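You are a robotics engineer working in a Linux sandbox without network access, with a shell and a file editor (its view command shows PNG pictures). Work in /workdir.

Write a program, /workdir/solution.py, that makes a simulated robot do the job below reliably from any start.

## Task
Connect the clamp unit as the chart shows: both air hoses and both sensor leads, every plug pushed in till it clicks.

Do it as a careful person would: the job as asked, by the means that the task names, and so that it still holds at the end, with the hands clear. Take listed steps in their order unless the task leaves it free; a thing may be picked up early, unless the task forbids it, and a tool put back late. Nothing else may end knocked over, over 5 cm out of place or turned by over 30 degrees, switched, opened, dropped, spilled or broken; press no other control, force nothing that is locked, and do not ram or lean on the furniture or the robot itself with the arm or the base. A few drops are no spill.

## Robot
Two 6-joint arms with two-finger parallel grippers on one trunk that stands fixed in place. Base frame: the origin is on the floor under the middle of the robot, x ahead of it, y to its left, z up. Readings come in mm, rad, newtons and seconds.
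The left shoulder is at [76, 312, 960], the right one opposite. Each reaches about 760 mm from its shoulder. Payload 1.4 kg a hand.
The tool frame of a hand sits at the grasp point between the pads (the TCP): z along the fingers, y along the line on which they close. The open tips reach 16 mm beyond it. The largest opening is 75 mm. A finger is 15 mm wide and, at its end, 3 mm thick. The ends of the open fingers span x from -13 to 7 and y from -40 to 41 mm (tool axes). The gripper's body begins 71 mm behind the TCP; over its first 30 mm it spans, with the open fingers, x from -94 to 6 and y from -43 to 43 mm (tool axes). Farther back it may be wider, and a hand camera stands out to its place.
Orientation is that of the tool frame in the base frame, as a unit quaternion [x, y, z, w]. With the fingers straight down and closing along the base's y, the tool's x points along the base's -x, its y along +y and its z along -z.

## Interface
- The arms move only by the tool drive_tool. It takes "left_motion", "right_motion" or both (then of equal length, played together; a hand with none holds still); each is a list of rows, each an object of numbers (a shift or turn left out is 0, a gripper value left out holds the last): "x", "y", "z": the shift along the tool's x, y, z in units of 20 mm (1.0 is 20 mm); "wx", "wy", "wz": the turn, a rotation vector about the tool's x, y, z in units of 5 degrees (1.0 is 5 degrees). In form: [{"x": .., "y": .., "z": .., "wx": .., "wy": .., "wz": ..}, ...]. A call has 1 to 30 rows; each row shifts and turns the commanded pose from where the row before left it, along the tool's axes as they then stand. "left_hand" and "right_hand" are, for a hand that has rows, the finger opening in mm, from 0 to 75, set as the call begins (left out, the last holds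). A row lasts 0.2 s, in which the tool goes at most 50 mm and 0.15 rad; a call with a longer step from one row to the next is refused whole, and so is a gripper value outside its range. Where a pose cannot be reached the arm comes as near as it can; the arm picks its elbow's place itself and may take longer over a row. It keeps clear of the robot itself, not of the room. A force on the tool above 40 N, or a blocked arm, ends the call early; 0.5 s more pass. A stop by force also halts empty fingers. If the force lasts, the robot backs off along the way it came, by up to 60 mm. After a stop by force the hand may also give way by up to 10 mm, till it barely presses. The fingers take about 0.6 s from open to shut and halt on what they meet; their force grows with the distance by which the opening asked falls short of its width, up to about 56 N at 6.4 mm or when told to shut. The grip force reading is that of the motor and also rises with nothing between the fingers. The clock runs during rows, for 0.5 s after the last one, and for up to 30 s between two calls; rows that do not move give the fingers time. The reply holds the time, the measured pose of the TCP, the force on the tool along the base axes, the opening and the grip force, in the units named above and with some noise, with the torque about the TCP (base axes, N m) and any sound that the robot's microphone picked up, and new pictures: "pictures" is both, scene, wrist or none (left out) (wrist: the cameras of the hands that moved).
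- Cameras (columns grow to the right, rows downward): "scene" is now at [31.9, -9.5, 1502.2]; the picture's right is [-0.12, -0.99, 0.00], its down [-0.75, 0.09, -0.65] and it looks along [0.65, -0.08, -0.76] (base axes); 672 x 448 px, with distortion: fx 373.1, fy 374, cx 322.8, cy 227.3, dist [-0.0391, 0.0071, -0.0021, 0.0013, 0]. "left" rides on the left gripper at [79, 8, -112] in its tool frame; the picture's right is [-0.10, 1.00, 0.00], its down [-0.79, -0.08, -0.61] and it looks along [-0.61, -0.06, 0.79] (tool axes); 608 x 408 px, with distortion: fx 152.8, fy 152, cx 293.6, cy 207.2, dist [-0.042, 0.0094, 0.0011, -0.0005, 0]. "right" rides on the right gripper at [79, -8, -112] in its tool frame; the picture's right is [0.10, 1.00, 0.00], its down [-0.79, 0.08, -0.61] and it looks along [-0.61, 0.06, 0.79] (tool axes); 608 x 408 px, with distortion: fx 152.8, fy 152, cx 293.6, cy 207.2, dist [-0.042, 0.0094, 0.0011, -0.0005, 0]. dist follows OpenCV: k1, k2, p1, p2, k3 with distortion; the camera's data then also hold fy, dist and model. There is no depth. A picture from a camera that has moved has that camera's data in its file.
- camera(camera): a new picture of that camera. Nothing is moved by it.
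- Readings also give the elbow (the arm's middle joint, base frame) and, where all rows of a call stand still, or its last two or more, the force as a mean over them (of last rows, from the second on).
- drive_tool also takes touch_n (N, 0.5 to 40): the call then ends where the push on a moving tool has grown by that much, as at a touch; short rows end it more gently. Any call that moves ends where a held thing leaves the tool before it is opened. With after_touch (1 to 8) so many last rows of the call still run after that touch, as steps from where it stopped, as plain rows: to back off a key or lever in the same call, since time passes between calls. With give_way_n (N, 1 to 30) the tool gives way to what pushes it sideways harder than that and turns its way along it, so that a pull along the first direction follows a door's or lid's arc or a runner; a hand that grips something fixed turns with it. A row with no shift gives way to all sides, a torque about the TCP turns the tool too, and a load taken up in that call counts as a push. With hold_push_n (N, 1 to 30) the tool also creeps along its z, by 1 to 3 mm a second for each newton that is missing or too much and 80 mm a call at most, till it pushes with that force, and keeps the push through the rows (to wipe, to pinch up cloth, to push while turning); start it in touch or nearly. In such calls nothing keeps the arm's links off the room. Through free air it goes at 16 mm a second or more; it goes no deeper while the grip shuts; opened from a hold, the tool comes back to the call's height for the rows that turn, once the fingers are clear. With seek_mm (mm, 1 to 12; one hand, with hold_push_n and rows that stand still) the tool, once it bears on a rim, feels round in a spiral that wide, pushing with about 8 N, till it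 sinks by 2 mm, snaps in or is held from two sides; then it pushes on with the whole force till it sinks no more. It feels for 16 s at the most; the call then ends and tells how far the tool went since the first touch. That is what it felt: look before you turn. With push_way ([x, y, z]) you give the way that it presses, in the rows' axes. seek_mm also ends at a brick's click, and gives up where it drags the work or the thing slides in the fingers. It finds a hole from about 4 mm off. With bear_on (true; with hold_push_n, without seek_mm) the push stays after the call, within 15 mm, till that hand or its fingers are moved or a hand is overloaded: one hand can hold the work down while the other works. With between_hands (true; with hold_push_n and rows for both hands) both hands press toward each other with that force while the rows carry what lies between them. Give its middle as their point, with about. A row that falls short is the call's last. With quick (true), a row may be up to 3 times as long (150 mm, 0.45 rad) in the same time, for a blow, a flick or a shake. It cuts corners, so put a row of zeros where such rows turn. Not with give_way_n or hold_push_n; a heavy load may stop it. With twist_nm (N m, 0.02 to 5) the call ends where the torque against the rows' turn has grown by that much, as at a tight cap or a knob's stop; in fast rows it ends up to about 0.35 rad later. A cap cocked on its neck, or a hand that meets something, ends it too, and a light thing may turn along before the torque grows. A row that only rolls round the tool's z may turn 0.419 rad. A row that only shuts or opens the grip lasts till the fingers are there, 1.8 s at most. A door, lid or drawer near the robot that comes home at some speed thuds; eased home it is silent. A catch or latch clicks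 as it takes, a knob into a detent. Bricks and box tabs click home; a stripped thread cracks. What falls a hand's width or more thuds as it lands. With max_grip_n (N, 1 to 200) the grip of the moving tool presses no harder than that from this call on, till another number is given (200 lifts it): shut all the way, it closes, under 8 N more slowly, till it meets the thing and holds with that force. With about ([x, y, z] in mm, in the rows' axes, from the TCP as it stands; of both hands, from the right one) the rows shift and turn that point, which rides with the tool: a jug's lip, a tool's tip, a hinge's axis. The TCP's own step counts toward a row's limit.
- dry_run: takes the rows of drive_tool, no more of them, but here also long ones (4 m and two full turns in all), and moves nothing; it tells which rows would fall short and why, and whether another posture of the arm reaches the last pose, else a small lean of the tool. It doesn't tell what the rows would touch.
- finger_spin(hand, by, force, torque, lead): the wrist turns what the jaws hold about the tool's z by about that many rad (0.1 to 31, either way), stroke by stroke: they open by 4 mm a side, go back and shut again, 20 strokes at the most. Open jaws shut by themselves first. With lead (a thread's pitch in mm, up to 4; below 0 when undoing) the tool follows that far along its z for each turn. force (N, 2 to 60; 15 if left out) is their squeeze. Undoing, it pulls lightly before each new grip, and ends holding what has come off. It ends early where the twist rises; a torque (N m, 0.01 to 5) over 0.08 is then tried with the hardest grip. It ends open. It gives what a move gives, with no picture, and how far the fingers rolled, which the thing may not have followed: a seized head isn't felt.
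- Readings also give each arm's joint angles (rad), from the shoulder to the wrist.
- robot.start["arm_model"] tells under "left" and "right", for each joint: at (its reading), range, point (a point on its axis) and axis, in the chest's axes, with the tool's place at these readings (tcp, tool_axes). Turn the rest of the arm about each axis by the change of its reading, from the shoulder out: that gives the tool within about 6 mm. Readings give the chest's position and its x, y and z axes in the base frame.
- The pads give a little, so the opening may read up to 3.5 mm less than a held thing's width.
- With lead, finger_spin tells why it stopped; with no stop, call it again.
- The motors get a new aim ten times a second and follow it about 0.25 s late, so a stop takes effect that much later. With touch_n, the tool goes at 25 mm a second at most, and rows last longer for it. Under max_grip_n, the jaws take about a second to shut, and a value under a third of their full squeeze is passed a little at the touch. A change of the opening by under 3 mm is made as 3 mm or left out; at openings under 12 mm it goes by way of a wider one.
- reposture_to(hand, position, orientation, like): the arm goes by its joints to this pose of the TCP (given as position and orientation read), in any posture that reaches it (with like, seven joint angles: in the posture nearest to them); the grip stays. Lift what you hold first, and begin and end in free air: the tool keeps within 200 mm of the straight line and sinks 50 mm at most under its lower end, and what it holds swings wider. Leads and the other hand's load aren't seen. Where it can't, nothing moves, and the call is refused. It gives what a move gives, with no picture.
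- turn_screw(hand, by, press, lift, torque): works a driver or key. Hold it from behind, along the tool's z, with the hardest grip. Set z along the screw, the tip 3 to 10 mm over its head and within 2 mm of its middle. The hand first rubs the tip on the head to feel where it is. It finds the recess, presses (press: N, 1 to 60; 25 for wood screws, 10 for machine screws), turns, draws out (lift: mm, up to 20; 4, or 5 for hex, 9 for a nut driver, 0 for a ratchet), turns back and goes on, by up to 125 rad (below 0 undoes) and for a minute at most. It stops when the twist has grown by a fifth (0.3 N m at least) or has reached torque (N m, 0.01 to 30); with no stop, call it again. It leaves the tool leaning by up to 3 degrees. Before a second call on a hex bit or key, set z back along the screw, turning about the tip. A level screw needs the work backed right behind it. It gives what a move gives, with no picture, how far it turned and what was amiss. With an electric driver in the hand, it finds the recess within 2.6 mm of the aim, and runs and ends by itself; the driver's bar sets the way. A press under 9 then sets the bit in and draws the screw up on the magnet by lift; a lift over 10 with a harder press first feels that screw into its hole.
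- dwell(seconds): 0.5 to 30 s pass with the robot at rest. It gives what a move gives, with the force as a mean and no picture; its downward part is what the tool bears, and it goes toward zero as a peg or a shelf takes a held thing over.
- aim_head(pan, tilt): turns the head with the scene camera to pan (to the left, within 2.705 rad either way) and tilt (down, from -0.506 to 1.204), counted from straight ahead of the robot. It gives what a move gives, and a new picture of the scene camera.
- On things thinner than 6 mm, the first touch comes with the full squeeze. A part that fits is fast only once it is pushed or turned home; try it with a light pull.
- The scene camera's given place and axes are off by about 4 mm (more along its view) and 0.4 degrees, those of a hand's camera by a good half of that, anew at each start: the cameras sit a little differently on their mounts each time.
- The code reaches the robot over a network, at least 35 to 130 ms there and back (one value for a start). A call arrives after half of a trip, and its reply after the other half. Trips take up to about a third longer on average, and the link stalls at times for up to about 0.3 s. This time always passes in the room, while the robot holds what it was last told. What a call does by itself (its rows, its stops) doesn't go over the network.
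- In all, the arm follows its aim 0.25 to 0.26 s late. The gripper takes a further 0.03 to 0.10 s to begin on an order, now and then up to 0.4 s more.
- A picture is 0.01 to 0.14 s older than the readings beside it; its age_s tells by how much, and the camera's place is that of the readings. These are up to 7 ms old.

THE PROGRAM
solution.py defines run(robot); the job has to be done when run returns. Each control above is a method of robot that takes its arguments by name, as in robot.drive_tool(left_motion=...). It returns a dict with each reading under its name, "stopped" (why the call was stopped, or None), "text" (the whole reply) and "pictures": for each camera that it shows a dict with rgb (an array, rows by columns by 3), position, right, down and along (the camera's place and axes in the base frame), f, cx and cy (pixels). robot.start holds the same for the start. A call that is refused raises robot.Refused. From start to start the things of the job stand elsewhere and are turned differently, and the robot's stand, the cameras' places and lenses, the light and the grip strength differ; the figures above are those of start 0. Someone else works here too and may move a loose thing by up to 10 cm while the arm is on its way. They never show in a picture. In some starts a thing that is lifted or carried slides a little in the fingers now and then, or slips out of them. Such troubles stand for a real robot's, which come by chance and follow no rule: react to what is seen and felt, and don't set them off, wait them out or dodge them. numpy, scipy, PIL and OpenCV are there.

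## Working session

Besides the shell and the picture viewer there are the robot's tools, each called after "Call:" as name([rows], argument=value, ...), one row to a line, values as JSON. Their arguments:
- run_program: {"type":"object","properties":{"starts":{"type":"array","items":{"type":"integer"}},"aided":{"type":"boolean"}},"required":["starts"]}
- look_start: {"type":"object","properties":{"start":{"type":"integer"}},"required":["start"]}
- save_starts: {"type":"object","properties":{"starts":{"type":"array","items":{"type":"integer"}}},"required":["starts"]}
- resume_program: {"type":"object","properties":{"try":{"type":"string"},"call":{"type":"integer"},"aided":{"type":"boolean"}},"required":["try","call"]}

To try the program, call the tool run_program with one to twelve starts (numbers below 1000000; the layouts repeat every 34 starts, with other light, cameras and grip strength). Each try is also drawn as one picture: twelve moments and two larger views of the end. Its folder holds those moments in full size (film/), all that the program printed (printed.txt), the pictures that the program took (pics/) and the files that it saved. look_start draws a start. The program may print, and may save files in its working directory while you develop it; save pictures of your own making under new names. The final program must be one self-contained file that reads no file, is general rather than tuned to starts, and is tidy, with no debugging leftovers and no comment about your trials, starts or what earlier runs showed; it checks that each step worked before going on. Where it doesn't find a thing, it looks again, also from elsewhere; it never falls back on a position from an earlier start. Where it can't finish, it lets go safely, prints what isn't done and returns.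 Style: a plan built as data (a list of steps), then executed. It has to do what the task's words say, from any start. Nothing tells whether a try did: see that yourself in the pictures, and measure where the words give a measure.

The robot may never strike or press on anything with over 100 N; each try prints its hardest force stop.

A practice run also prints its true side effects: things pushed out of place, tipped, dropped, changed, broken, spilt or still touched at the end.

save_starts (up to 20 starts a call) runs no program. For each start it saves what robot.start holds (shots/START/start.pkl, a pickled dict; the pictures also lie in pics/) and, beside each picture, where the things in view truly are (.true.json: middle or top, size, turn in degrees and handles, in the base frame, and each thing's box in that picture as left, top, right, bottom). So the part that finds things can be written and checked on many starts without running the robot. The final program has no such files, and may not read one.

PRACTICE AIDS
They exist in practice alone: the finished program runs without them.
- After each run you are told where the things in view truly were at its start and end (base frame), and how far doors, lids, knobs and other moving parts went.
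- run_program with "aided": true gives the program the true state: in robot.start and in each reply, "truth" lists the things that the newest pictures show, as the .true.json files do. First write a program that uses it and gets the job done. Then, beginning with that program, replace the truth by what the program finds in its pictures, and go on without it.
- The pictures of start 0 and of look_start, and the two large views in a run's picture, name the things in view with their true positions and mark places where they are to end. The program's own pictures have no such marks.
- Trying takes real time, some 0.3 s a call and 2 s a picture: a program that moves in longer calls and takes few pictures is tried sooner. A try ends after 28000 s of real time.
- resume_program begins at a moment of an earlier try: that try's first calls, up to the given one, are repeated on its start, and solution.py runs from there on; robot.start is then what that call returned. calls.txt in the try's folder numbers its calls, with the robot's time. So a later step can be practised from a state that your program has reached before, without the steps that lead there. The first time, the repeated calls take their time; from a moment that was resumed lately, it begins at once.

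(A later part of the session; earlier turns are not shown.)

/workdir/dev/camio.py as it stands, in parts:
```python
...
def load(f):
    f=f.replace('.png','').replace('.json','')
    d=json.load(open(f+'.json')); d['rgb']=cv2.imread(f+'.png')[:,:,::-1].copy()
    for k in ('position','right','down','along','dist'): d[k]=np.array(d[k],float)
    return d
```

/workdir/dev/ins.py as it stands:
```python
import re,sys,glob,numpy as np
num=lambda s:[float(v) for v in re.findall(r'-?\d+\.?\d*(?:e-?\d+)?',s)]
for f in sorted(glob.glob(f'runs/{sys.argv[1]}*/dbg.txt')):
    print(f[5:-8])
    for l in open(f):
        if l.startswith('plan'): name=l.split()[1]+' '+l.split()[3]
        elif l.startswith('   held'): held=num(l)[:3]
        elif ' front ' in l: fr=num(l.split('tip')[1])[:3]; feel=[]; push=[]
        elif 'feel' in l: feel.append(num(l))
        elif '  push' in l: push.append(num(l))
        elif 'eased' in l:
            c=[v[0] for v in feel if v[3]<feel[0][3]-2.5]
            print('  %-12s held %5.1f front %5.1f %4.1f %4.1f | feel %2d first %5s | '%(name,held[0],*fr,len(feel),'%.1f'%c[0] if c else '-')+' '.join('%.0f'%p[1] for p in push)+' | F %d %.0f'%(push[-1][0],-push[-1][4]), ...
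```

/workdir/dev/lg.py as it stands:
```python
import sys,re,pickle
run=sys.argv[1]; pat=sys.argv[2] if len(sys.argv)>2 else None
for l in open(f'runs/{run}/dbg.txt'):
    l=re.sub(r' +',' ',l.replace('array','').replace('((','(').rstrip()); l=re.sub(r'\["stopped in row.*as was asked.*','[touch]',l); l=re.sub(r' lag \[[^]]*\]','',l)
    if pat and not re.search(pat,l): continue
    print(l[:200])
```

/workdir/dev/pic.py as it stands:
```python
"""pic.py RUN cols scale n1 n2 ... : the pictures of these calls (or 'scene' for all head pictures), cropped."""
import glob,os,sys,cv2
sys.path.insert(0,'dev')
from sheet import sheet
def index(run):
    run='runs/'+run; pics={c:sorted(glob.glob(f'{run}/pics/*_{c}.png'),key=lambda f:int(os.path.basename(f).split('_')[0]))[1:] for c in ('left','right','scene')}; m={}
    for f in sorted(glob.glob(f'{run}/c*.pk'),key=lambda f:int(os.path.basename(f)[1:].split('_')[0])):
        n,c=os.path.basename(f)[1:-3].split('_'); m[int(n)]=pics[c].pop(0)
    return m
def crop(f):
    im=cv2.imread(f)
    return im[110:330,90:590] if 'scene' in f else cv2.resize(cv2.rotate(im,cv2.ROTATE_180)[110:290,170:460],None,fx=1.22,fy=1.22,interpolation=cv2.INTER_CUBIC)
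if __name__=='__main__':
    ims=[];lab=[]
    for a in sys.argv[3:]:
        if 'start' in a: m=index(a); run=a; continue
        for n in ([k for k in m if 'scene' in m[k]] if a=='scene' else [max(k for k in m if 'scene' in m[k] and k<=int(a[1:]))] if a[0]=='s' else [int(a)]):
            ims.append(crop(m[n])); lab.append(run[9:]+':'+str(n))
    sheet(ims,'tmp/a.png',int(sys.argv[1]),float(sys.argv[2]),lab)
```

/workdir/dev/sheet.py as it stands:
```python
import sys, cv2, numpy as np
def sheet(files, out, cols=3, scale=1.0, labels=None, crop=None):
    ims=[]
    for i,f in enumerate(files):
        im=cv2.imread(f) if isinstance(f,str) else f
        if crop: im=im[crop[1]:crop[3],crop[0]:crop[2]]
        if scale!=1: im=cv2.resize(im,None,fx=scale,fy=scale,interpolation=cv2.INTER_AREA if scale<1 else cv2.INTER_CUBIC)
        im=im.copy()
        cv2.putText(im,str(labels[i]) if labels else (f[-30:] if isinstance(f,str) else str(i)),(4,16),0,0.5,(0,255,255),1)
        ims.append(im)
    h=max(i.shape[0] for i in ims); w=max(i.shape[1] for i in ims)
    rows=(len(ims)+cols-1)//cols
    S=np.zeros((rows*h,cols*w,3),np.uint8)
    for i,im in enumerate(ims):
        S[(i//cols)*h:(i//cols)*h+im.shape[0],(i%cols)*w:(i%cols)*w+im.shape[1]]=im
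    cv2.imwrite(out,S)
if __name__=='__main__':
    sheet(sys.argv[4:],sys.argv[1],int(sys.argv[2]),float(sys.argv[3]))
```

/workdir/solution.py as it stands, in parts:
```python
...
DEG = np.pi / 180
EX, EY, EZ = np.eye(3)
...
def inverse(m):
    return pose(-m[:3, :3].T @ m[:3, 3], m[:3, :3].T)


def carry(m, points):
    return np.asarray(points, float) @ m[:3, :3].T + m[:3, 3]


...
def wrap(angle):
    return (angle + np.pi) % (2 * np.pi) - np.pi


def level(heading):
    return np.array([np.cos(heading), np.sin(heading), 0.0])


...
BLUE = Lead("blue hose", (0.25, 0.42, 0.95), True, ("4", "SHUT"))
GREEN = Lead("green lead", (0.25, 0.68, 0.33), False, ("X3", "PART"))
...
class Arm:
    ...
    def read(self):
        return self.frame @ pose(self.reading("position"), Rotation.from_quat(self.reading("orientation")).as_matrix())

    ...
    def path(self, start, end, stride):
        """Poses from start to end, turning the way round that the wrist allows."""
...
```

View /workdir/runs/018_start41/film.png

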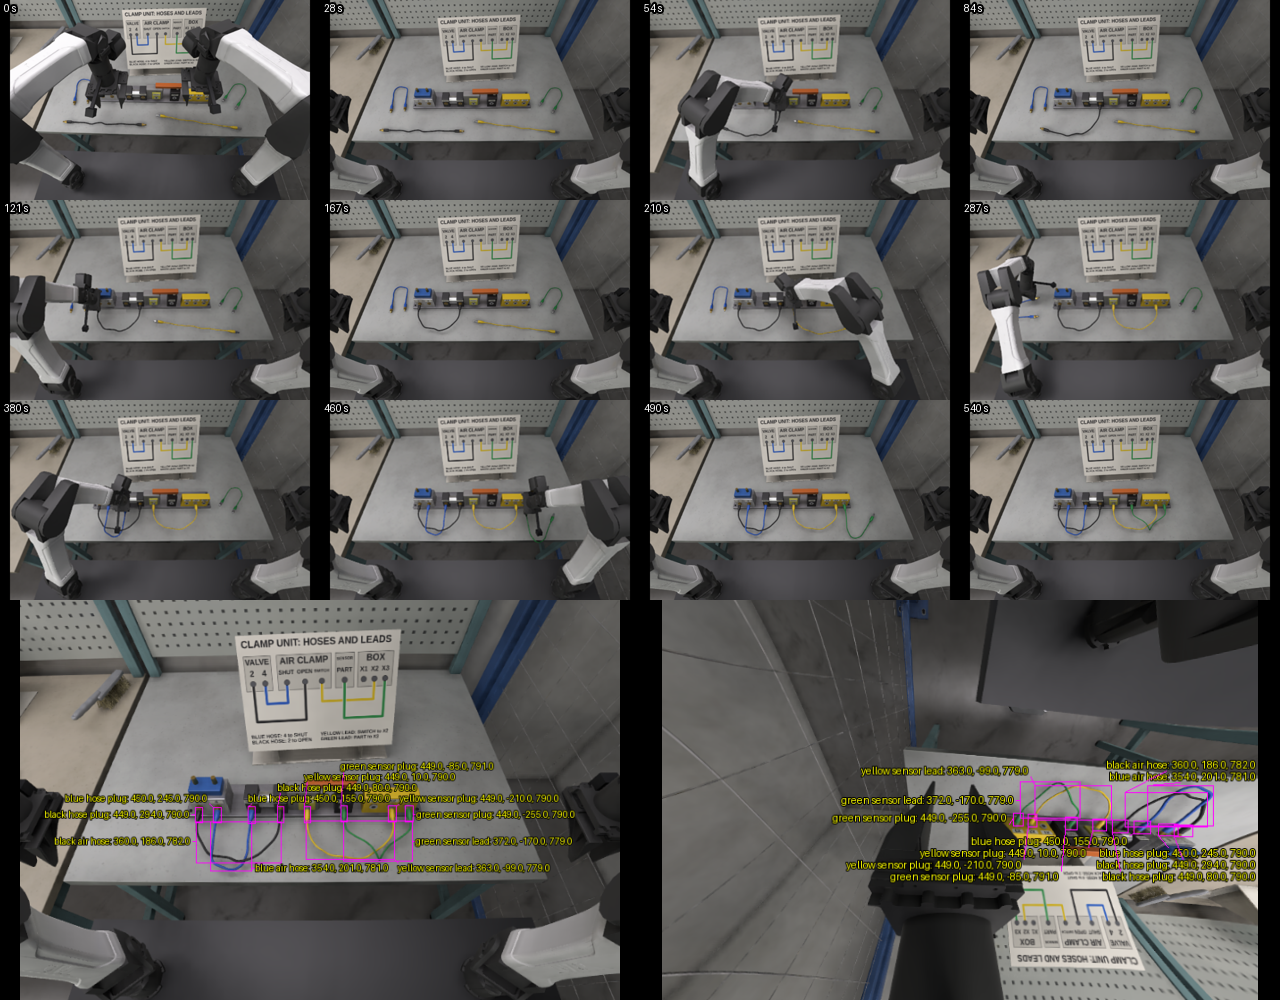

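```bash
cd /workdir; cat dev/x6.py; python3 dev/ins.py 018; for s in 41 46 50; do python3 dev/lg.py 019_start$s '^(?! (feel|push|down))' | cut -c1-180 | tail -22; done
```

```text
def run(robot):
    robot = Spy(robot); job = Job(robot)
    try:
        job.find_unit(); job.learn_arms()
        for lead, arm, socket, land in ((GREEN, job.arms[1], 'X3', -230), (BLUE, job.arms[0], '4', 225)):
            plugs = sorted(job.loose_plugs(lead, 2), key=lambda p: abs(p[1, 3]))
            grip = best_backward_grip(plugs[0], [arm], obstacles([]))[1]
            job.turn_round(lead, plugs[0], plugs[1], grip)
            plugs = sorted(job.loose_plugs(lead, 2), key=lambda p: -p[0, 3]); plug = plugs[0]
            grip = best_grip(plug, socket, [arm], obstacles([]))[1]
            held = job.take(lead, plug, grip); (x, y), h = plug[:2, 3], heading_of(plug[:3, 0])
            def go(x, y, z, h):
                job.bring(arm, held, held_at(x, y, z, h), stride=20, settle=3, pictures='both')
                say('STEP', robot.n, round(x), round(y), z, round(h / DEG), [(np.round(c), t, u) for c, t, u in true_plugs(robot, job.unit, lead.name.split()[0])])
            go(x, y, 70, h); go(-30, y, 120, 0)
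            for z in (180, 240, 300, 360): go(-50, y, z, 0)
            for z in (360, 300, 250, 200, 150, 100, 60): go(-50, land, z, 0)
            go(-53, socket_at(socket)[1], 50, 0)
            job.lay_down(arm, held, held_at(-70, socket_at(socket)[1], 20, 0))
    finally: dump_log()
018_start41
  black OPEN   held   0.4 front  -7.7  1.8  0.9 | feel  5 first  -1.9 | -1 -1 3 7 7 8 12 | F 21 19 yz [2.29, 2.4] T
  black 2      held  -1.9 front  -6.9 -1.0  0.1 | feel  5 first   0.0 | 1 1 1 1 | F 12 16 yz [0.94, 0.51] F
  black 2      held  -1.9 front  -8.0 -1.4  1.3 | feel 10 first   0.5 | 3 7 7 8 8 9 12 | F 21 32 yz [-0.23, -1.22] T
  yellow SWITCH held  -4.8 front  -4.6 -0.3 -0.1 | feel  4 first     - | 5 10 11 12 13 18 | F 18 16 yz [-3.55, 0.95] T
  yellow X2    held  -1.6 front  -7.0  1.4 -0.7 | feel  5 first     - | 5 7 10 11 16 | F 15 16 yz [-1.75, 1.55] T
  blue 4       held  -0.1 front  -6.2  0.4  0.3 | feel  5 first   0.9 | 2 2 7 9 9 14 | F 18 17 yz [1.38, 2.34] T
  blue SHUT    held  -3.4 front  -3.9 -1.0  0.9 | feel  4 first     - | 4 6 10 10 11 15 | F 18 19 yz [1.2, 1.32] T
  green X3     held  -3.9 front  -4.2  1.3  0.9 | feel  3 first     - | 4 6 10 11 11 16 | F 18 16 yz [-0.85, 1.35] T
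  green PART   held  -4.4 front  -4.4  1.0  1.8 | feel  5 first     - | 5 7 11 12 12 17 | F 18 18 yz [-2.25, 1.49] T
018_start46
  black OPEN   held   0.9 front  -6.0 -0.9  3.7 | feel  6 first  -0.3 | 1 3 8 8 8 9 14 | F 21 18 yz [4.02, 1.84] T
  black 2      held  -0.9 front  -9.1 -1.4 -0.9 | feel  6 first     - | 2 4 7 8 13 | F 15 17 yz [1.43, 1.87] T
  yellow SWITCH held  -3.5 front  -3.6 -0.8  2.6 | feel  4 first     - | 5 7 10 10 11 16 | F 18 16 yz [-2.42, 2.63] T
  yellow X2    held  -1.5 front  -6.9  1.2 -1.6 | feel  7 first  -0.0 | 0 2 8 9 9 14 | F 18 15 yz [1.25, 3.38] T
  blue 4       held   0.1 front  -8.0 -0.4 -1.3 | feel  9 first   1.2 | 2 5 8 8 9 10 14 | F 21 21 yz [3.29, 2.32] T
  blue SHUT    held  -4.0 front  -3.4 -2.1  0.4 | feel  4 first     - | 5 6 10 11 12 13 17 | F 21 21 yz [3.39, 1.74] T
018_start49
  black OPEN   held  -5.1 front  -5.5  0.4  2.6 | feel 10 first  -5.3 | -2 -1 -1 1 | F 12 12 yz [1.65, -0.6] F
  black OPEN   held  -5.1 front  -6.0 -0.4  4.8 | feel 10 first  -6.4 | -2 -2 1 1 | F 12 15 yz [1.7, 0.5] F
  black OPEN   held  -5.1 front  -6.5  1.7 -1.8 | feel 10 first  -5.0 | -2 -2 -1 -1 | F 12 16 yz [1.06, -2.6] F
  black OPEN   held  -5.1 front  -5.8  0.2  7.0 | feel 10 first  -6.4 | -5 -4 -5 -4 | F 12 12 yz [1.45, 0.65] F
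  black OPEN   held   0.2 front  -5.3  0.2  2.8 | feel 10 first     - | -4 -3 -4 -3 | F 12 9 yz [1.13, -1.41] F
  black OPEN   held   0.2 front  -7.7  1.9  1.9 | feel  7 first  -3.2 | -2 1 3 4 5 10 | F 18 20 yz [1.77, 3.4] T
  black 2      held  -1.4 front  -8.0 -0.9 -0.5 | feel  4 first  -1.6 | -1 5 6 7 6 7 10 | F 21 31 yz [1.89, -0.23] T
  yellow SWITCH held  -4.4 front  -4.9 -1.3  0.1 | feel  3 first     - | 4 6 10 10 11 16 | F 18 16 yz [-2.7, 1.51] T
  yellow X2    held  -2.6 front  -6.0  0.5  0.0 | feel  6 first   0.8 | 2 7 9 9 9 13 | F 18 20 yz [-0.69, 1.54] T
  blue SHUT    held   0.2 front  -5.2 -0.0  0.6 | feel  6 first     - | 3 5 7 8 9 9 10 10 14 | F 25 30 yz [1.36, 1.98] T
  green X3     held   1.0 front  -4.8  1.2  0.3 | feel  4 first     - | 3 7 8 8 9 13 | F 18 24 yz [-0.76, 2.39] T
  green PART   held  -3.2 front  -5.0  0.5  0.5 | feel  3 first  -0.9 | 1 5 6 7 7 7 12 | F 21 23 yz [-2.2, 1.96] T
018_start50
  black OPEN   held  -0.4 front  -4.7 -1.2  6.1 | feel  5 first   0.2 | 1 2 4 8 9 10 15 | F 21 19 yz [3.66, 2.9] T
  black 2      held   0.7 front  -6.3  0.1  0.4 | feel  6 first  -1.2 | -1 -0 6 6 7 7 11 | F 21 23 yz [2.61, 1.58] T
  yellow SWITCH held  -2.1 front  -3.1  0.6  1.8 | feel  3 first     - | 4 6 9 9 10 15 | F 18 17 yz [-1.02, 2.24] T
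  yellow X2    held  -1.4 front  -5.7  0.9  0.3 | feel  4 first     - | 3 8 9 9 10 14 | F 18 19 yz [1.63, 2.14] T
  blue 4       held  -3.8 front  -6.5 -0.5 -0.2 | feel  9 first   1.6 | 3 8 9 10 10 11 14 | F 21 26 yz [2.82, 1.69] T
  blue SHUT    held  -3.1 front  -6.2 -2.3 -0.9 | feel  5 first     - | 4 5 9 10 11 11 16 | F 21 18 yz [3.48, 2.58] T
  green X3     held  -2.6 front  -5.7  0.6  1.0 | feel  4 first  -0.3 | 3 5 7 9 9 14 | F 18 17 yz [2.88, 2.27] T
  green PART   held  -4.8 front -13.0 -14.3 -6.6 | feel  5 first  -7.4 | 18 36 | F 8 3 yz [47.96, 29.84] F
018_start55
  black OPEN   held  -0.5 front  -4.8 -1.2  2.5 | feel  5 first  -1.3 | -1 2 5 6 7 8 12 | F 21 24 yz [3.32, 2.57] T
  black 2      held   1.2 front  -6.6 -0.7  0.0 | feel  6 first  -1.6 | -1 6 6 6 6 7 11 | F 21 28 yz [2.3, 1.32] T
  yellow SWITCH held  -2.2 front  -4.4 -0.8  2.1 | feel  5 first   1.3 | 2 5 8 9 10 10 14 | F 21 23 yz [-2.44, 2.34] T
  yellow X2    held  -1.6 front  -7.5  2.1 -1.0 | feel  6 first  -0.1 | 1 7 7 8 9 13 | F 18 19 yz [0.4, 2.38] T
  blue 4       held  -2.2 front  -6.2 -0.4  0.7 | feel  5 first     - | 2 5 8 8 9 14 | F 18 18 yz [3.39, 2.31] T
  blue SHUT    held  -2.0 front  -6.2 -0.5  0.4 | feel  7 first     - | 5 6 9 9 9 14 | F 18 18 yz [2.93, 1.16] T
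  green X3     held   0.7 front  -6.2  0.3 -1.2 | feel  4 first   0.5 | 1 4 8 8 9 14 | F 18 16 yz [1.82, 2.53] T
  green PART   held  -0.4 front  -6.6  0.5  0.8 | feel  6 first   0.8 | 2 5 9 9 10 14 | F 18 17 yz [-1.43, 2.52] T
018_start57
  black OPEN   held  -1.1 front  -5.1 -0.7  3.4 | feel  5 first  -0.4 | 1 3 7 8 8 10 14 | F 21 25 yz [2.97, 1.83] T
  black 2      held  -0.7 front  -7.7 -0.3  0.1 | feel  5 first   0.3 | 1 3 5 8 9 9 14 | F 21 20 yz [1.64, 2.52] T
  yellow SWITCH held  -3.1 front  -3.2 -0.7  1.4 | feel  4 first     - | 4 6 9 10 11 16 | F 18 14 yz [-2.02, 2.81] T
  yellow X2    held  -1.4 front  -5.2  1.0 -0.9 | feel  5 first     - | 2 8 9 9 10 14 | F 18 20 yz [2.55, 2.25] T
  blue 4       held  -0.4 front  -7.9  0.5 -0.9 | feel  6 first   1.7 | 2 6 9 10 10 15 | F 18 19 yz [1.11, 1.91] T
  blue SHUT    held  -3.7 front  -5.8 -1.0  0.3 | feel  7 first     - | 4 7 11 12 13 13 18 | F 21 23 yz [3.18, 2.08] T
  green X3     held  -2.0 front  -6.3  0.6 -1.4 | feel  5 first   0.7 | 2 7 7 8 8 12 | F 18 20 yz [2.36, 1.57] T
  green PART   held  -1.3 front  -5.1  1.2 -0.3 | feel  4 first   1.5 | 3 7 8 9 14 | F 15 15 yz [-0.59, 2.75] T
 truth [([-29., 437., 7.]), 5.0, 90), ([ 70., 450., 7.]), 17.0, 90)]
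62 hover 0.73 t 141.9 at [ 58.31 454.81 82.37] F [0.9, 1.3, 1.1] w 34.7 0.1 []
 found blue hose [([ 65.8, 450.6, 7.9, -1.2, -73.9]), 0.96)]
66 touch 0.00 sunk -1.0 t 147.2 at [ 67.89 456.46 17.63] F [0.0, 0.2, 3.0] w 34.7 0.0 [touch]
 between [ 65.2 452. 7.2 0.1 -73.4] 0.95 miss [-4.8 2.8 0. 0.5 0.6 0.6]
71 touch 0.00 sunk -1.7 t 152.3 at [ 64.4 459.35 18.34] F [-0.8, 0.0, 0.8] w 34.7 0.1 [touch]
 between [ 64.7 454. 7.1 0.4 -73. ] 0.95 miss [-1.9 1.9 -0. 0.8 1.1 0.6]
72 shut t 154.2 at [ 59.27 457.26 17.55] F [3.1, 2.2, 2.4] w 12.7 50.6 []
STEP 73 64 447 70 -72 [([-33., 436., 7.]), -1.0, 90), ([ 68., 447., 64.]), 19.0, 90)]
STEP 74 -30 447 120 0 [([-42., 367., 11.]), 70.0, 74), ([-18., 450., 114.]), 89.0, 91)]
STEP 75 -50 447 180 0 [([-70., 379., 18.]), 57.0, 55), ([-38., 453., 175.]), 90.0, 92)]
STEP 76 -50 447 240 0 [([-108., 411., 26.]), 41.0, 29), ([-38., 453., 235.]), 90.0, 92)]
STEP 77 -50 447 300 0 [([-137., 408., 64.]), 10.0, 19), ([-39., 453., 298.]), 90.0, 93)]
STEP 78 -50 447 360 0 [([-135., 408., 126.]), 11.0, 20), ([-40., 454., 360.]), 90.0, 93)]
STEP 79 -50 225 360 0 [([-129., 185., 124.]), 13.0, 22), ([-43., 230., 357.]), 89.0, 92)]
STEP 80 -50 225 300 0 [([-131., 181., 64.]), 14.0, 23), ([-44., 231., 294.]), 89.0, 91)]
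STEP 81 -50 225 250 0 [([-144., 182., 27.]), 22.0, 23), ([-44., 231., 245.]), 89.0, 91)]
STEP 82 -50 225 200 0 [([-143., 174., 26.]), 45.0, 29), ([-43., 232., 199.]), 89.0, 92)]
STEP 83 -50 225 150 0 [([-146., 171., 24.]), 60.0, 38), ([-42., 232., 147.]), 89.0, 92)]
STEP 84 -50 225 100 0 [([-146., 123., 9.]), 32.0, 82), ([-41., 233., 96.]), 90.0, 91)]
STEP 85 -50 225 60 0 [([-146., 122., 7.]), 36.0, 90), ([-41., 234., 58.]), 90.0, 91)]
STEP 86 -53 225 50 0 [([-146., 122., 8.]), 36.0, 91), ([-43., 234., 48.]), 90.0, 91)]
 truth [([-13., 453., 7.]), 15.0, 90), ([ 51., 464., 7.]), 9.0, 90)]
66 hover 0.65 t 154.8 at [ 35.95 464.33 82.35] F [-1.7, -0.6, 1.2] w 34.5 0.0 []
 found blue hose [([ 47.5, 467.7, 7.8, -0.6, -80.8]), 0.96)]
70 touch 0.00 sunk 0.6 t 160.3 at [ 49.47 475.93 16.09] F [2.4, 0.6, 4.9] w 34.5 0.1 [touch]
 between [ 46.8 464.9 7.1 0.3 -80. ] 0.95 miss [-4. -3.6 -0. 0.3 0.5 1.1]
75 touch 0.00 sunk 0.9 t 165.1 at [ 43.96 472.19 15.82] F [1.0, -0.3, 3.8] w 34.5 0.1 [touch]
 between [ 47.1 464.7 7.1 0.2 -80.5] 0.96 miss [ 1.9 -0.1 -0. 0.5 0.4 -0.2]
76 shut t 167.0 at [ 44.36 472.49 15.72] F [0.0, 0.8, 0.4] w 12.7 50.8 []
STEP 77 48 463 70 -81 [([-18., 451., 7.]), 9.0, 90), ([ 46., 459., 65.]), 8.0, 90)]
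STEP 78 -30 463 120 0 [([-39., 405., 11.]), 83.0, 74), ([-31., 461., 117.]), 88.0, 90)]
STEP 79 -50 463 180 0 [([-79., 397., 19.]), 62.0, 54), ([-48., 458., 177.]), 88.0, 90)]
STEP 80 -50 463 240 0 [([-134., 402., 26.]), 24.0, 28), ([-47., 459., 238.]), 88.0, 91)]
STEP 81 -50 463 300 0 [([-147., 411., 73.]), 11.0, 21), ([-47., 459., 301.]), 88.0, 91)]
STEP 82 -50 463 360 0 [([-153., 407., 134.]), 9.0, 20), ([-47., 461., 361.]), 88.0, 91)]
STEP 83 -50 225 360 0 [([-129., 192., 127.]), 15.0, 23), ([-51., 225., 359.]), 88.0, 91)]
STEP 84 -50 225 300 0 [([-132., 166., 75.]), 21.0, 27), ([-54., 226., 295.]), 89.0, 90)]
STEP 85 -50 225 250 0 [([-145., 182., 27.]), 21.0, 24), ([-54., 226., 244.]), 89.0, 90)]
STEP 86 -50 225 200 0 [([-121., 163., 24.]), 49.0, 39), ([-53., 225., 198.]), 89.0, 90)]
STEP 87 -50 225 150 0 [([-113., 156., 19.]), 62.0, 55), ([-54., 225., 149.]), 89.0, 90)]
STEP 88 -50 225 100 0 [([-113., 153., 11.]), 67.0, 73), ([-54., 226., 99.]), 89.0, 90)]
STEP 89 -50 225 60 0 [([-106., 119., 7.]), 59.0, 90), ([-55., 226., 59.]), 89.0, 90)]
STEP 90 -53 225 50 0 [([-106., 119., 7.]), 59.0, 90), ([-57., 227., 49.]), 89.0, 90)]
 truth [([-139., 412., 7.]), -27.0, 90), ([-44., 374., 7.]), -14.0, 90)]
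64 inspect 0.78 t 140.3 at [-171.71 414.84 142.79] F [0.8, 0.2, -0.2] w 74.6 0.1 []
 found blue hose [([-135.8, 418.9, 7.8, 0.6, -116.6]), 0.94), ([ -41.7, 381.2, 7.4, -0.3, -105.4]), 0.94), ([-32.2, 466.3, 7.1, 0.3, 89.6]), 0.86)]
65 hover 0.71 t 146.2 at [-45.36 388.43 81.05] F [-0.9, 0.9, 0.2] w 34.6 0.0 []
 found blue hose [([ -40.4, 380.9, 7.4, 0.3, -104.1]), 0.96)]
68 touch 0.83 sunk 1.0 t 150.3 at [-40.04 387.95 15.51] F [1.7, 0.1, 3.8] w 34.5 0.1 [touch]
 between [ -41.1 379.4 7.2 0.2 -104.1] 0.96 miss [ 1. -1.2 -0. 0.1 0.1 0. ]
69 shut t 152.4 at [-42.74 387.65 15.31] F [-0.2, 0.4, 1.1] w 12.6 60.0 []
STEP 70 -40 379 70 -105 [([-142., 413., 8.]), -32.0, 88), ([-52., 375., 68.]), -14.0, 90)]
STEP 71 -30 379 120 0 [([-142., 242., 12.]), 20.0, 72), ([-36., 374., 118.]), 88.0, 90)]
STEP 72 -50 379 180 0 [([-140., 241., 20.]), 20.0, 52), ([-55., 373., 177.]), 88.0, 90)]
STEP 73 -50 379 240 0 [([-146., 290., 27.]), 19.0, 24), ([-54., 372., 237.]), 88.0, 90)]
STEP 74 -50 379 300 0 [([-149., 326., 68.]), 13.0, 13), ([-54., 372., 300.]), 88.0, 91)]
STEP 75 -50 379 360 0 [([-145., 334., 125.]), 14.0, 12), ([-54., 372., 360.]), 88.0, 91)]
STEP 76 -50 225 360 0 [([-150., 178., 125.]), 14.0, 12), ([-58., 217., 359.]), 88.0, 90)]
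STEP 77 -50 225 300 0 [([-150., 165., 68.]), 19.0, 14), ([-61., 219., 295.]), 89.0, 89)]
STEP 78 -50 225 250 0 [([-147., 163., 28.]), 26.0, 17), ([-61., 220., 245.]), 89.0, 89)]
STEP 79 -50 225 200 0 [([-128., 152., 26.]), 54.0, 32), ([-61., 221., 199.]), 89.0, 90)]
STEP 80 -50 225 150 0 [([-131., 150., 23.]), 66.0, 43), ([-61., 221., 150.]), 89.0, 90)]
STEP 81 -50 225 100 0 [([-114., 111., 11.]), 52.0, 74), ([-61., 221., 99.]), 89.0, 90)]
STEP 82 -50 225 60 0 [([-112., 110., 7.]), 54.0, 90), ([-61., 221., 59.]), 89.0, 90)]
STEP 83 -53 225 50 0 [([-112., 110., 7.]), 54.0, 90), ([-63., 222., 50.]), 89.0, 90)]
```

```bash
cd /workdir; python3 dev/pic.py 2 1.25 018_start46 scene; grep -h -E "plan|turn round|TROUBLE|found (blue|green)" runs/018_start46/dbg.txt | sed 's/array//g; s/  */ /g' | cut -c1-170
```

```text
plan black hose OPEN left False 28.0 0.0 [30. 4. 16. 0. 30. 12.]
plan black hose 2 left False 28.0 0.0 [ 0. 12.]
plan yellow lead SWITCH right False 28.0 0.0 [30. 4. 19.85 0. 30. 15. ]
plan yellow lead X2 right False 28.0 0.0 [ 0. inf]
 found blue hose [(([ 71.4, 441.8, 7.2, 0.4, -177.8]), 0.93), (([ 74.2, 366.3, 7.2, 0.5, -178.6]), 0.93)]
plan blue hose None left True 28.0 0.0 [inf inf 16. inf inf 12.]
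turn round to [ 20. 466.3 7.2 -0. -79.9]
 found blue hose [(([ 75. , 367.5, 7.1, 1.6, -177.9]), 0.96)]
 found blue hose [(([-32. , 454.4, 7.2, 0.5, -70.7]), 0.94), (([ 23.5, 464.2, 7.2, 0.5, -81.5]), 0.94), (([-57.4, 597.7, 7.3, -2.6, 65.8]), 0.76)]
plan blue hose 4 left False 28.0 0.0 [16.25 3.75 12.88 0. 22.5 16.13]
 found blue hose [(([ 25.8, 467.5, 7.7, -0.8, -81.5]), 0.96)]
 found blue hose [(([-40. , 130.1, 7.2, 0.1, -16.8]), 0.94)]
plan blue hose SHUT left False 28.0 0.0 [ 0. inf]
 found blue hose [(([-41.1, 130.1, 7.7, -0.2, -16.1]), 0.96)]
 found green lead [(([ 85.6, -398.6, 7.2, 0.2, -144. ]), 0.95), (([ 129.8, -460.2, 7.2, 0.1, -145.1]), 0.95)]
plan green lead None right True 35.0 0.0 [ inf inf 13.18 inf inf inf]
turn round to [ -40. -478.6 7.2 -0. 57.4]
 found green lead [(([ 90.2, -396.2, 7.3, 0.5, -144.8]), 0.96)]
TROUBLE the plug of the green lead is not between the fingers
 found green lead [(([ 129.9, -460.3, 7.2, 0.1, -145.1]), 0.95), (([ 85.8, -398.3, 7.2, 0.2, -143.8]), 0.95)]
plan green lead None right True 35.0 0.0 [ inf inf inf inf inf 13.23]
turn round to [ -40. -478.3 7.2 -0. 57.5]
 found green lead [(([ 86.7, -396.4, 7.1, 0.5, -143.6]), 0.96)]
TROUBLE the plug of the green lead is not between the fingers
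 found green lead [(([ 129.9, -460.4, 7.2, 0.1, -144.4]), 0.95), (([ 85.7, -398.5, 7.2, 0.2, -143. ]), 0.95)]
plan green lead None right True 35.0 0.0 [ inf inf inf inf inf 13.38]
turn round to [ -40. -478.5 7.2 -0. 57.4]
 found green lead [(([ 87.1, -396.1, 7.1, 0.2, -143.5]), 0.96)]
TROUBLE the plug of the green lead is not between the fingers
 found green lead [(([ 85.5, -398.3, 7.2, 0.2, -143.6]), 0.95), (([ 130.1, -460.2, 7.2, 0.1, -143.7]), 0.95)]
plan green lead None right True 35.0 0.0 [ inf inf 13.24 inf inf inf]
turn round to [ -40. -478.3 7.2 -0. 57.4]
 found green lead [(([ 86.4, -396.3, 7.1, 0.2, -144. ]), 0.96)]
TROUBLE the plug of the green lead is not between the fingers
 found green lead [(([ 129.9, -460.3, 7.2, 0.1, -144.5]), 0.95), (([ 86.7, -398.5, 7.2, 0.4, -138.5]), 0.95)]
plan green lead None right True 42.0 0.0 [ inf inf inf inf inf 13.79]
turn round to [ -40. -478.5 7.2 -0. 57.4]
 found green lead [(([ 85.9, -397.3, 7.2, 0.2, -142.9]), 0.96)]
TROUBLE the plug of the green lead is not between the fingers
 found green lead [(([ 130.7, -460.7, 7.2, 0.6, -140.6]), 0.95), (([ 85.6, -398.5, 7.2, 0.2, -142.9]), 0.95)]
plan green lead None right True 35.0 0.0 [ inf inf inf inf inf 13.37]
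turn round to [ -40. -478.5 7.2 -0. 57.4]
 found green lead [(([ 87.6, -395.8, 7.1, 0.4, -143.5]), 0.96), (([ 129. , -365.5, 6.5, -0.1, 36.2]), 0.71)]
TROUBLE the plug of the green lead is not between the fingers
 found green lead [(([ 85.5, -398.5, 7.2, 0.1, -143.3]), 0.95), (([ 129.9, -460.3, 7.2, 0.1, -144.9]), 0.95)]
plan green lead None right True 35.0 0.0 [ inf inf 13.29 inf inf inf]
turn round to [ -40. -478.5 7.2 -0. 57.4]
 found green lead [(([ 87.1, -396.2, 7.2, 0.3, -143.3]), 0.96)]
TROUBLE the plug of the green lead is not between the fingers
```

View /workdir/tmp/a.png

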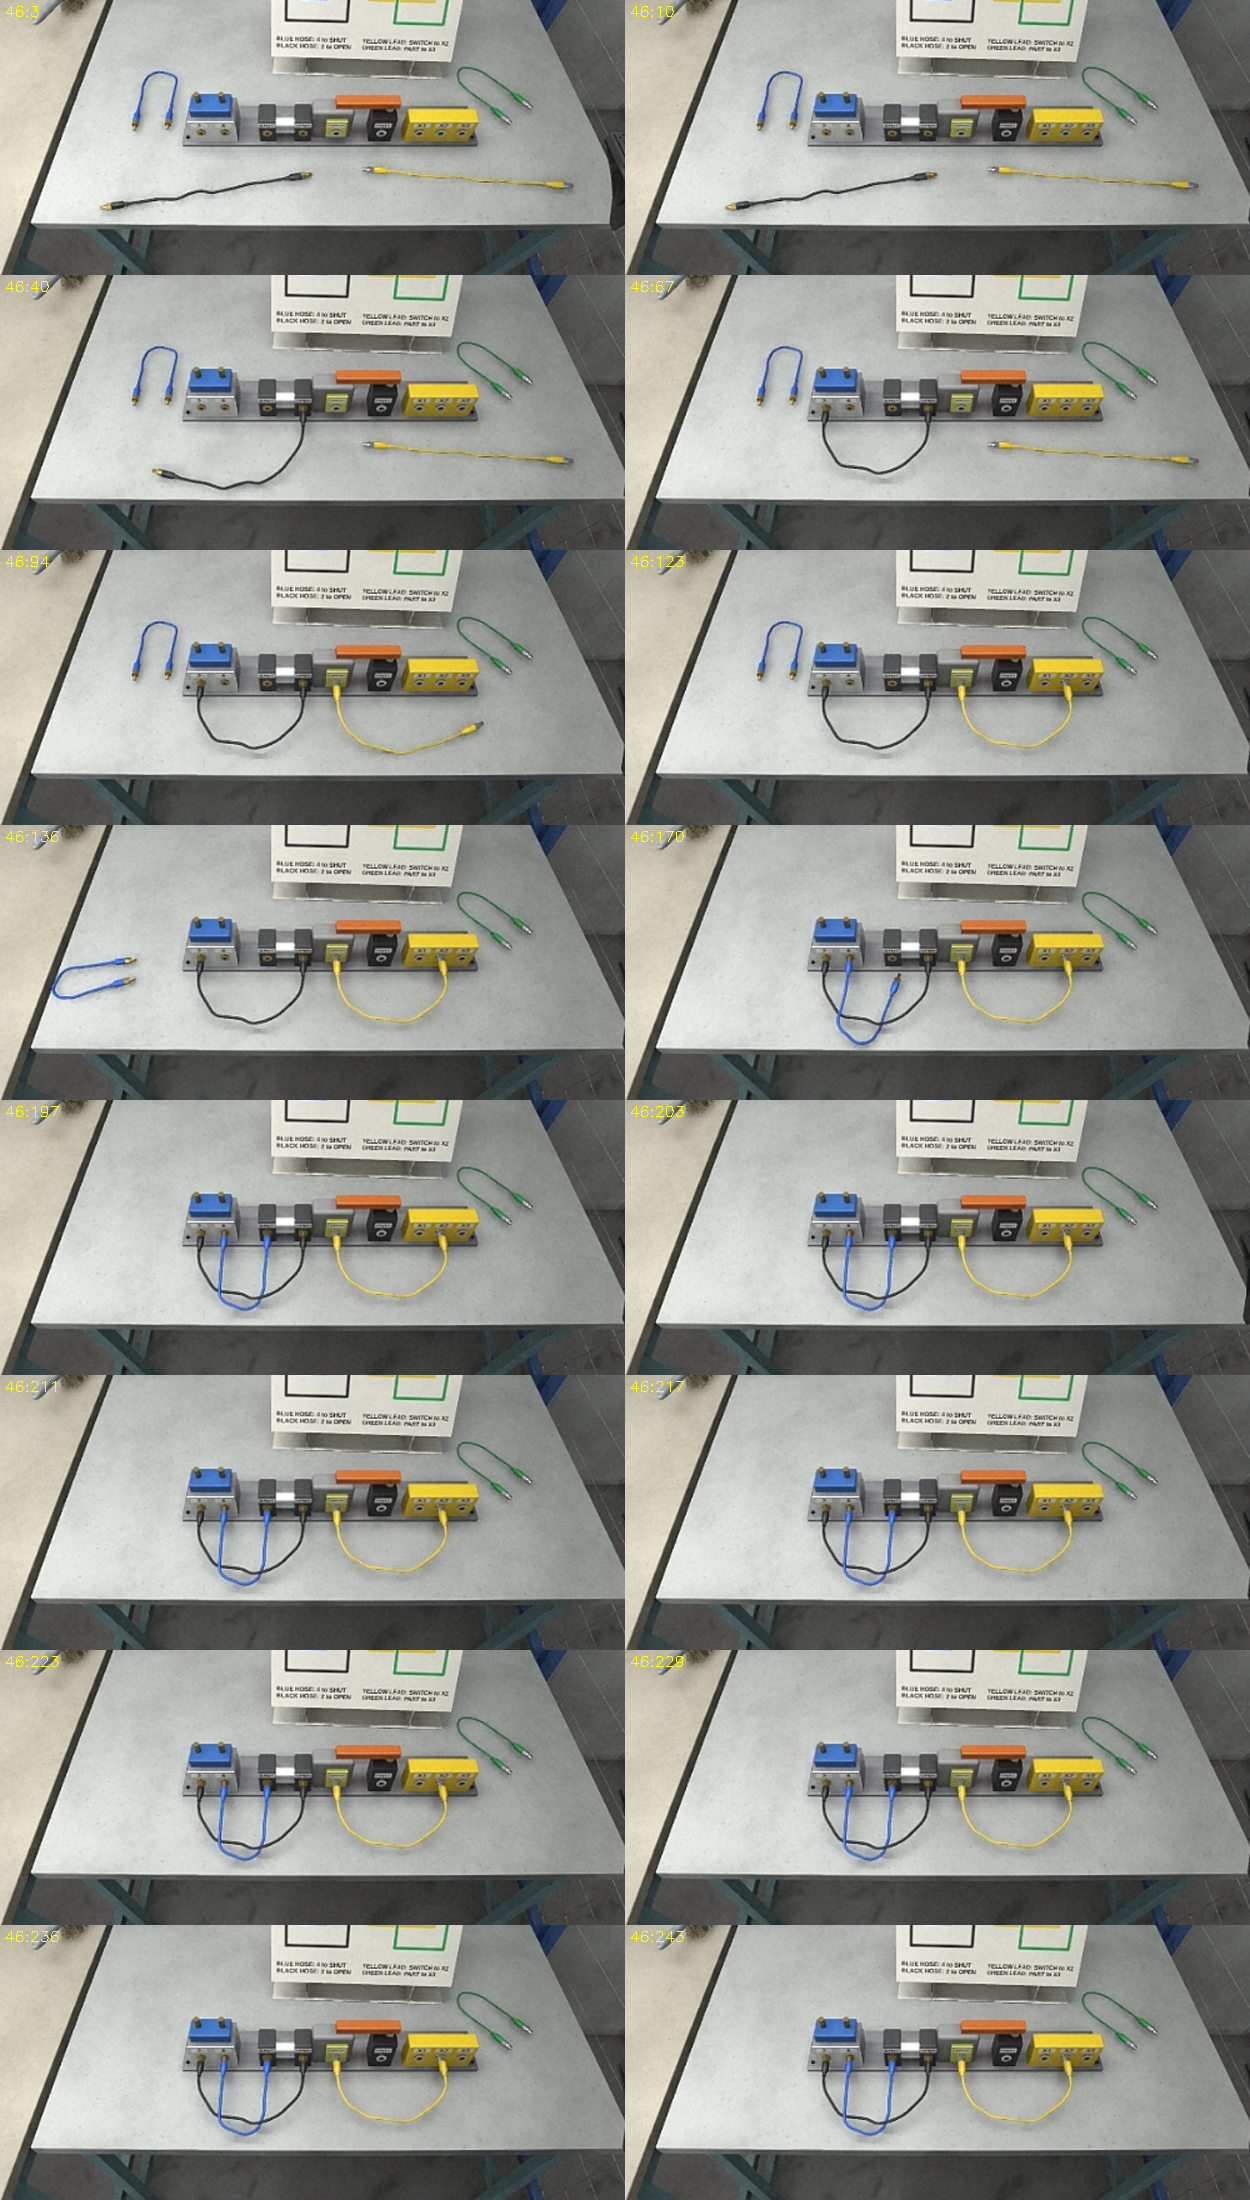

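```bash
cd /workdir; cat > dev/t_ulay.py <<'E'
import pickle,sys; sys.path.insert(0,'dev')
exec(open('solution.py').read())
L=pickle.load(open('tmp/layouts.pk','rb'))
for st,(U,cam,T) in L.items():
    if U is None: continue
    s='%2d U %4d %4d |'%(st,U[0,3],U[1,3])
    for lead in (BLUE,GREEN):
        tr=[(carry(inverse(U),t['centre']),t['yaw']) for t in T if 'plug' in t['name'] and lead.name.split()[0] in t['name']]
        for c,y in sorted(tr,key=lambda t:abs(t[0][1])):
            h=(y+90)*DEG
            if level(h)@-EX<0: h+=np.pi
            s+=' (%4d %4d %4d)'%(c[0],c[1],wrap(h)/DEG)
        s+=' |'
    print(s)
E
python3 dev/t_ulay.py
```

```text
 0 U  514   23 | (  80  419 -152) (  46  486 -152) | ( -29 -393 -148) (  11 -457 -148) |
 3 U  464   20 | ( -17  407  160) (   8  479  160) | (   5 -399  173) (  -2 -475  173) |
 4 U  469  -22 | (  45  384 -150) (   7  450 -150) | (  79 -407 -168) (  94 -481 -168) |
 5 U  463  -73 | (  35  412 -144) (  -6  474 -144) | (  63 -374 -173) (  70 -450 -173) |
 6 U  507 -128 | (  30  404 -167) (  14  478 -167) | (  19 -373 -168) (  34 -447 -168) |
 7 U  466   20 | (   3  371 -171) (  -9  447 -171) | (  37 -392  142) (  -8 -453  142) |
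 8 U  455 -125 | (   9  394 -176) (   3  470 -176) | (  12 -421 -161) (  36 -494 -162) |
10 U  517   20 | (  93  375 -167) (  76  449 -167) | ( -29 -380 -176) ( -26 -456 -176) |
11 U  466   75 | (  48  385 -176) (  44  461 -176) | (  93 -399 -162) ( 116 -472 -162) |
12 U  512  -75 | (  72  362 -178) (  69  438 -178) | (  83 -404 -144) ( 127 -466 -144) |
13 U  516  -32 | ( -12  421  144) (  32  482  144) | (  31 -389  171) (  19 -464  171) |
14 U  508   18 | (  -3  402  152) (  38  463  155) | ( -35 -350 -158) (  -7 -421 -158) |
15 U  459   18 | (  -7  418  147) (  34  481  147) | (  27 -375 -163) (  47 -449 -163) |
16 U  464 -129 | ( -37  360  157) (  -7  429  157) | ( -57 -373  157) ( -87 -443  157) |
18 U  458   22 | ( -13  371  165) (  13  442  166) | (  32 -395 -176) (  36 -471 -176) |
21 U  458  -79 | ( -21  401  171) ( -10  476  171) | (  -9 -348  168) ( -23 -423  168) |
23 U  458 -114 | ( -25  392 -176) ( -28  468 -176) | (  -2 -410  173) ( -10 -485  173) |
25 U  506  -31 | (  54  399  170) (  67  473  170) | (  -7 -380  175) ( -13 -456  175) |
27 U  462 -132 | ( -19  375 -180) ( -19  451 -179) | ( -49 -369 -148) (  -8 -433 -148) |
28 U  521  -77 | (  27  364  153) (  61  432  153) | (  57 -383 -158) (  84 -454 -158) |
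29 U  505  -31 | ( -15  351 -178) ( -18  427 -178) | (  82 -402 -150) ( 119 -468 -150) |
30 U  458   19 | (  76  413  171) (  88  488  171) | (-123 -329 -179) (-122 -405 -180) |
33 U  515   74 | (  44  418  157) (  74  489  157) | (  80 -401  168) (  65 -475  168) |
```

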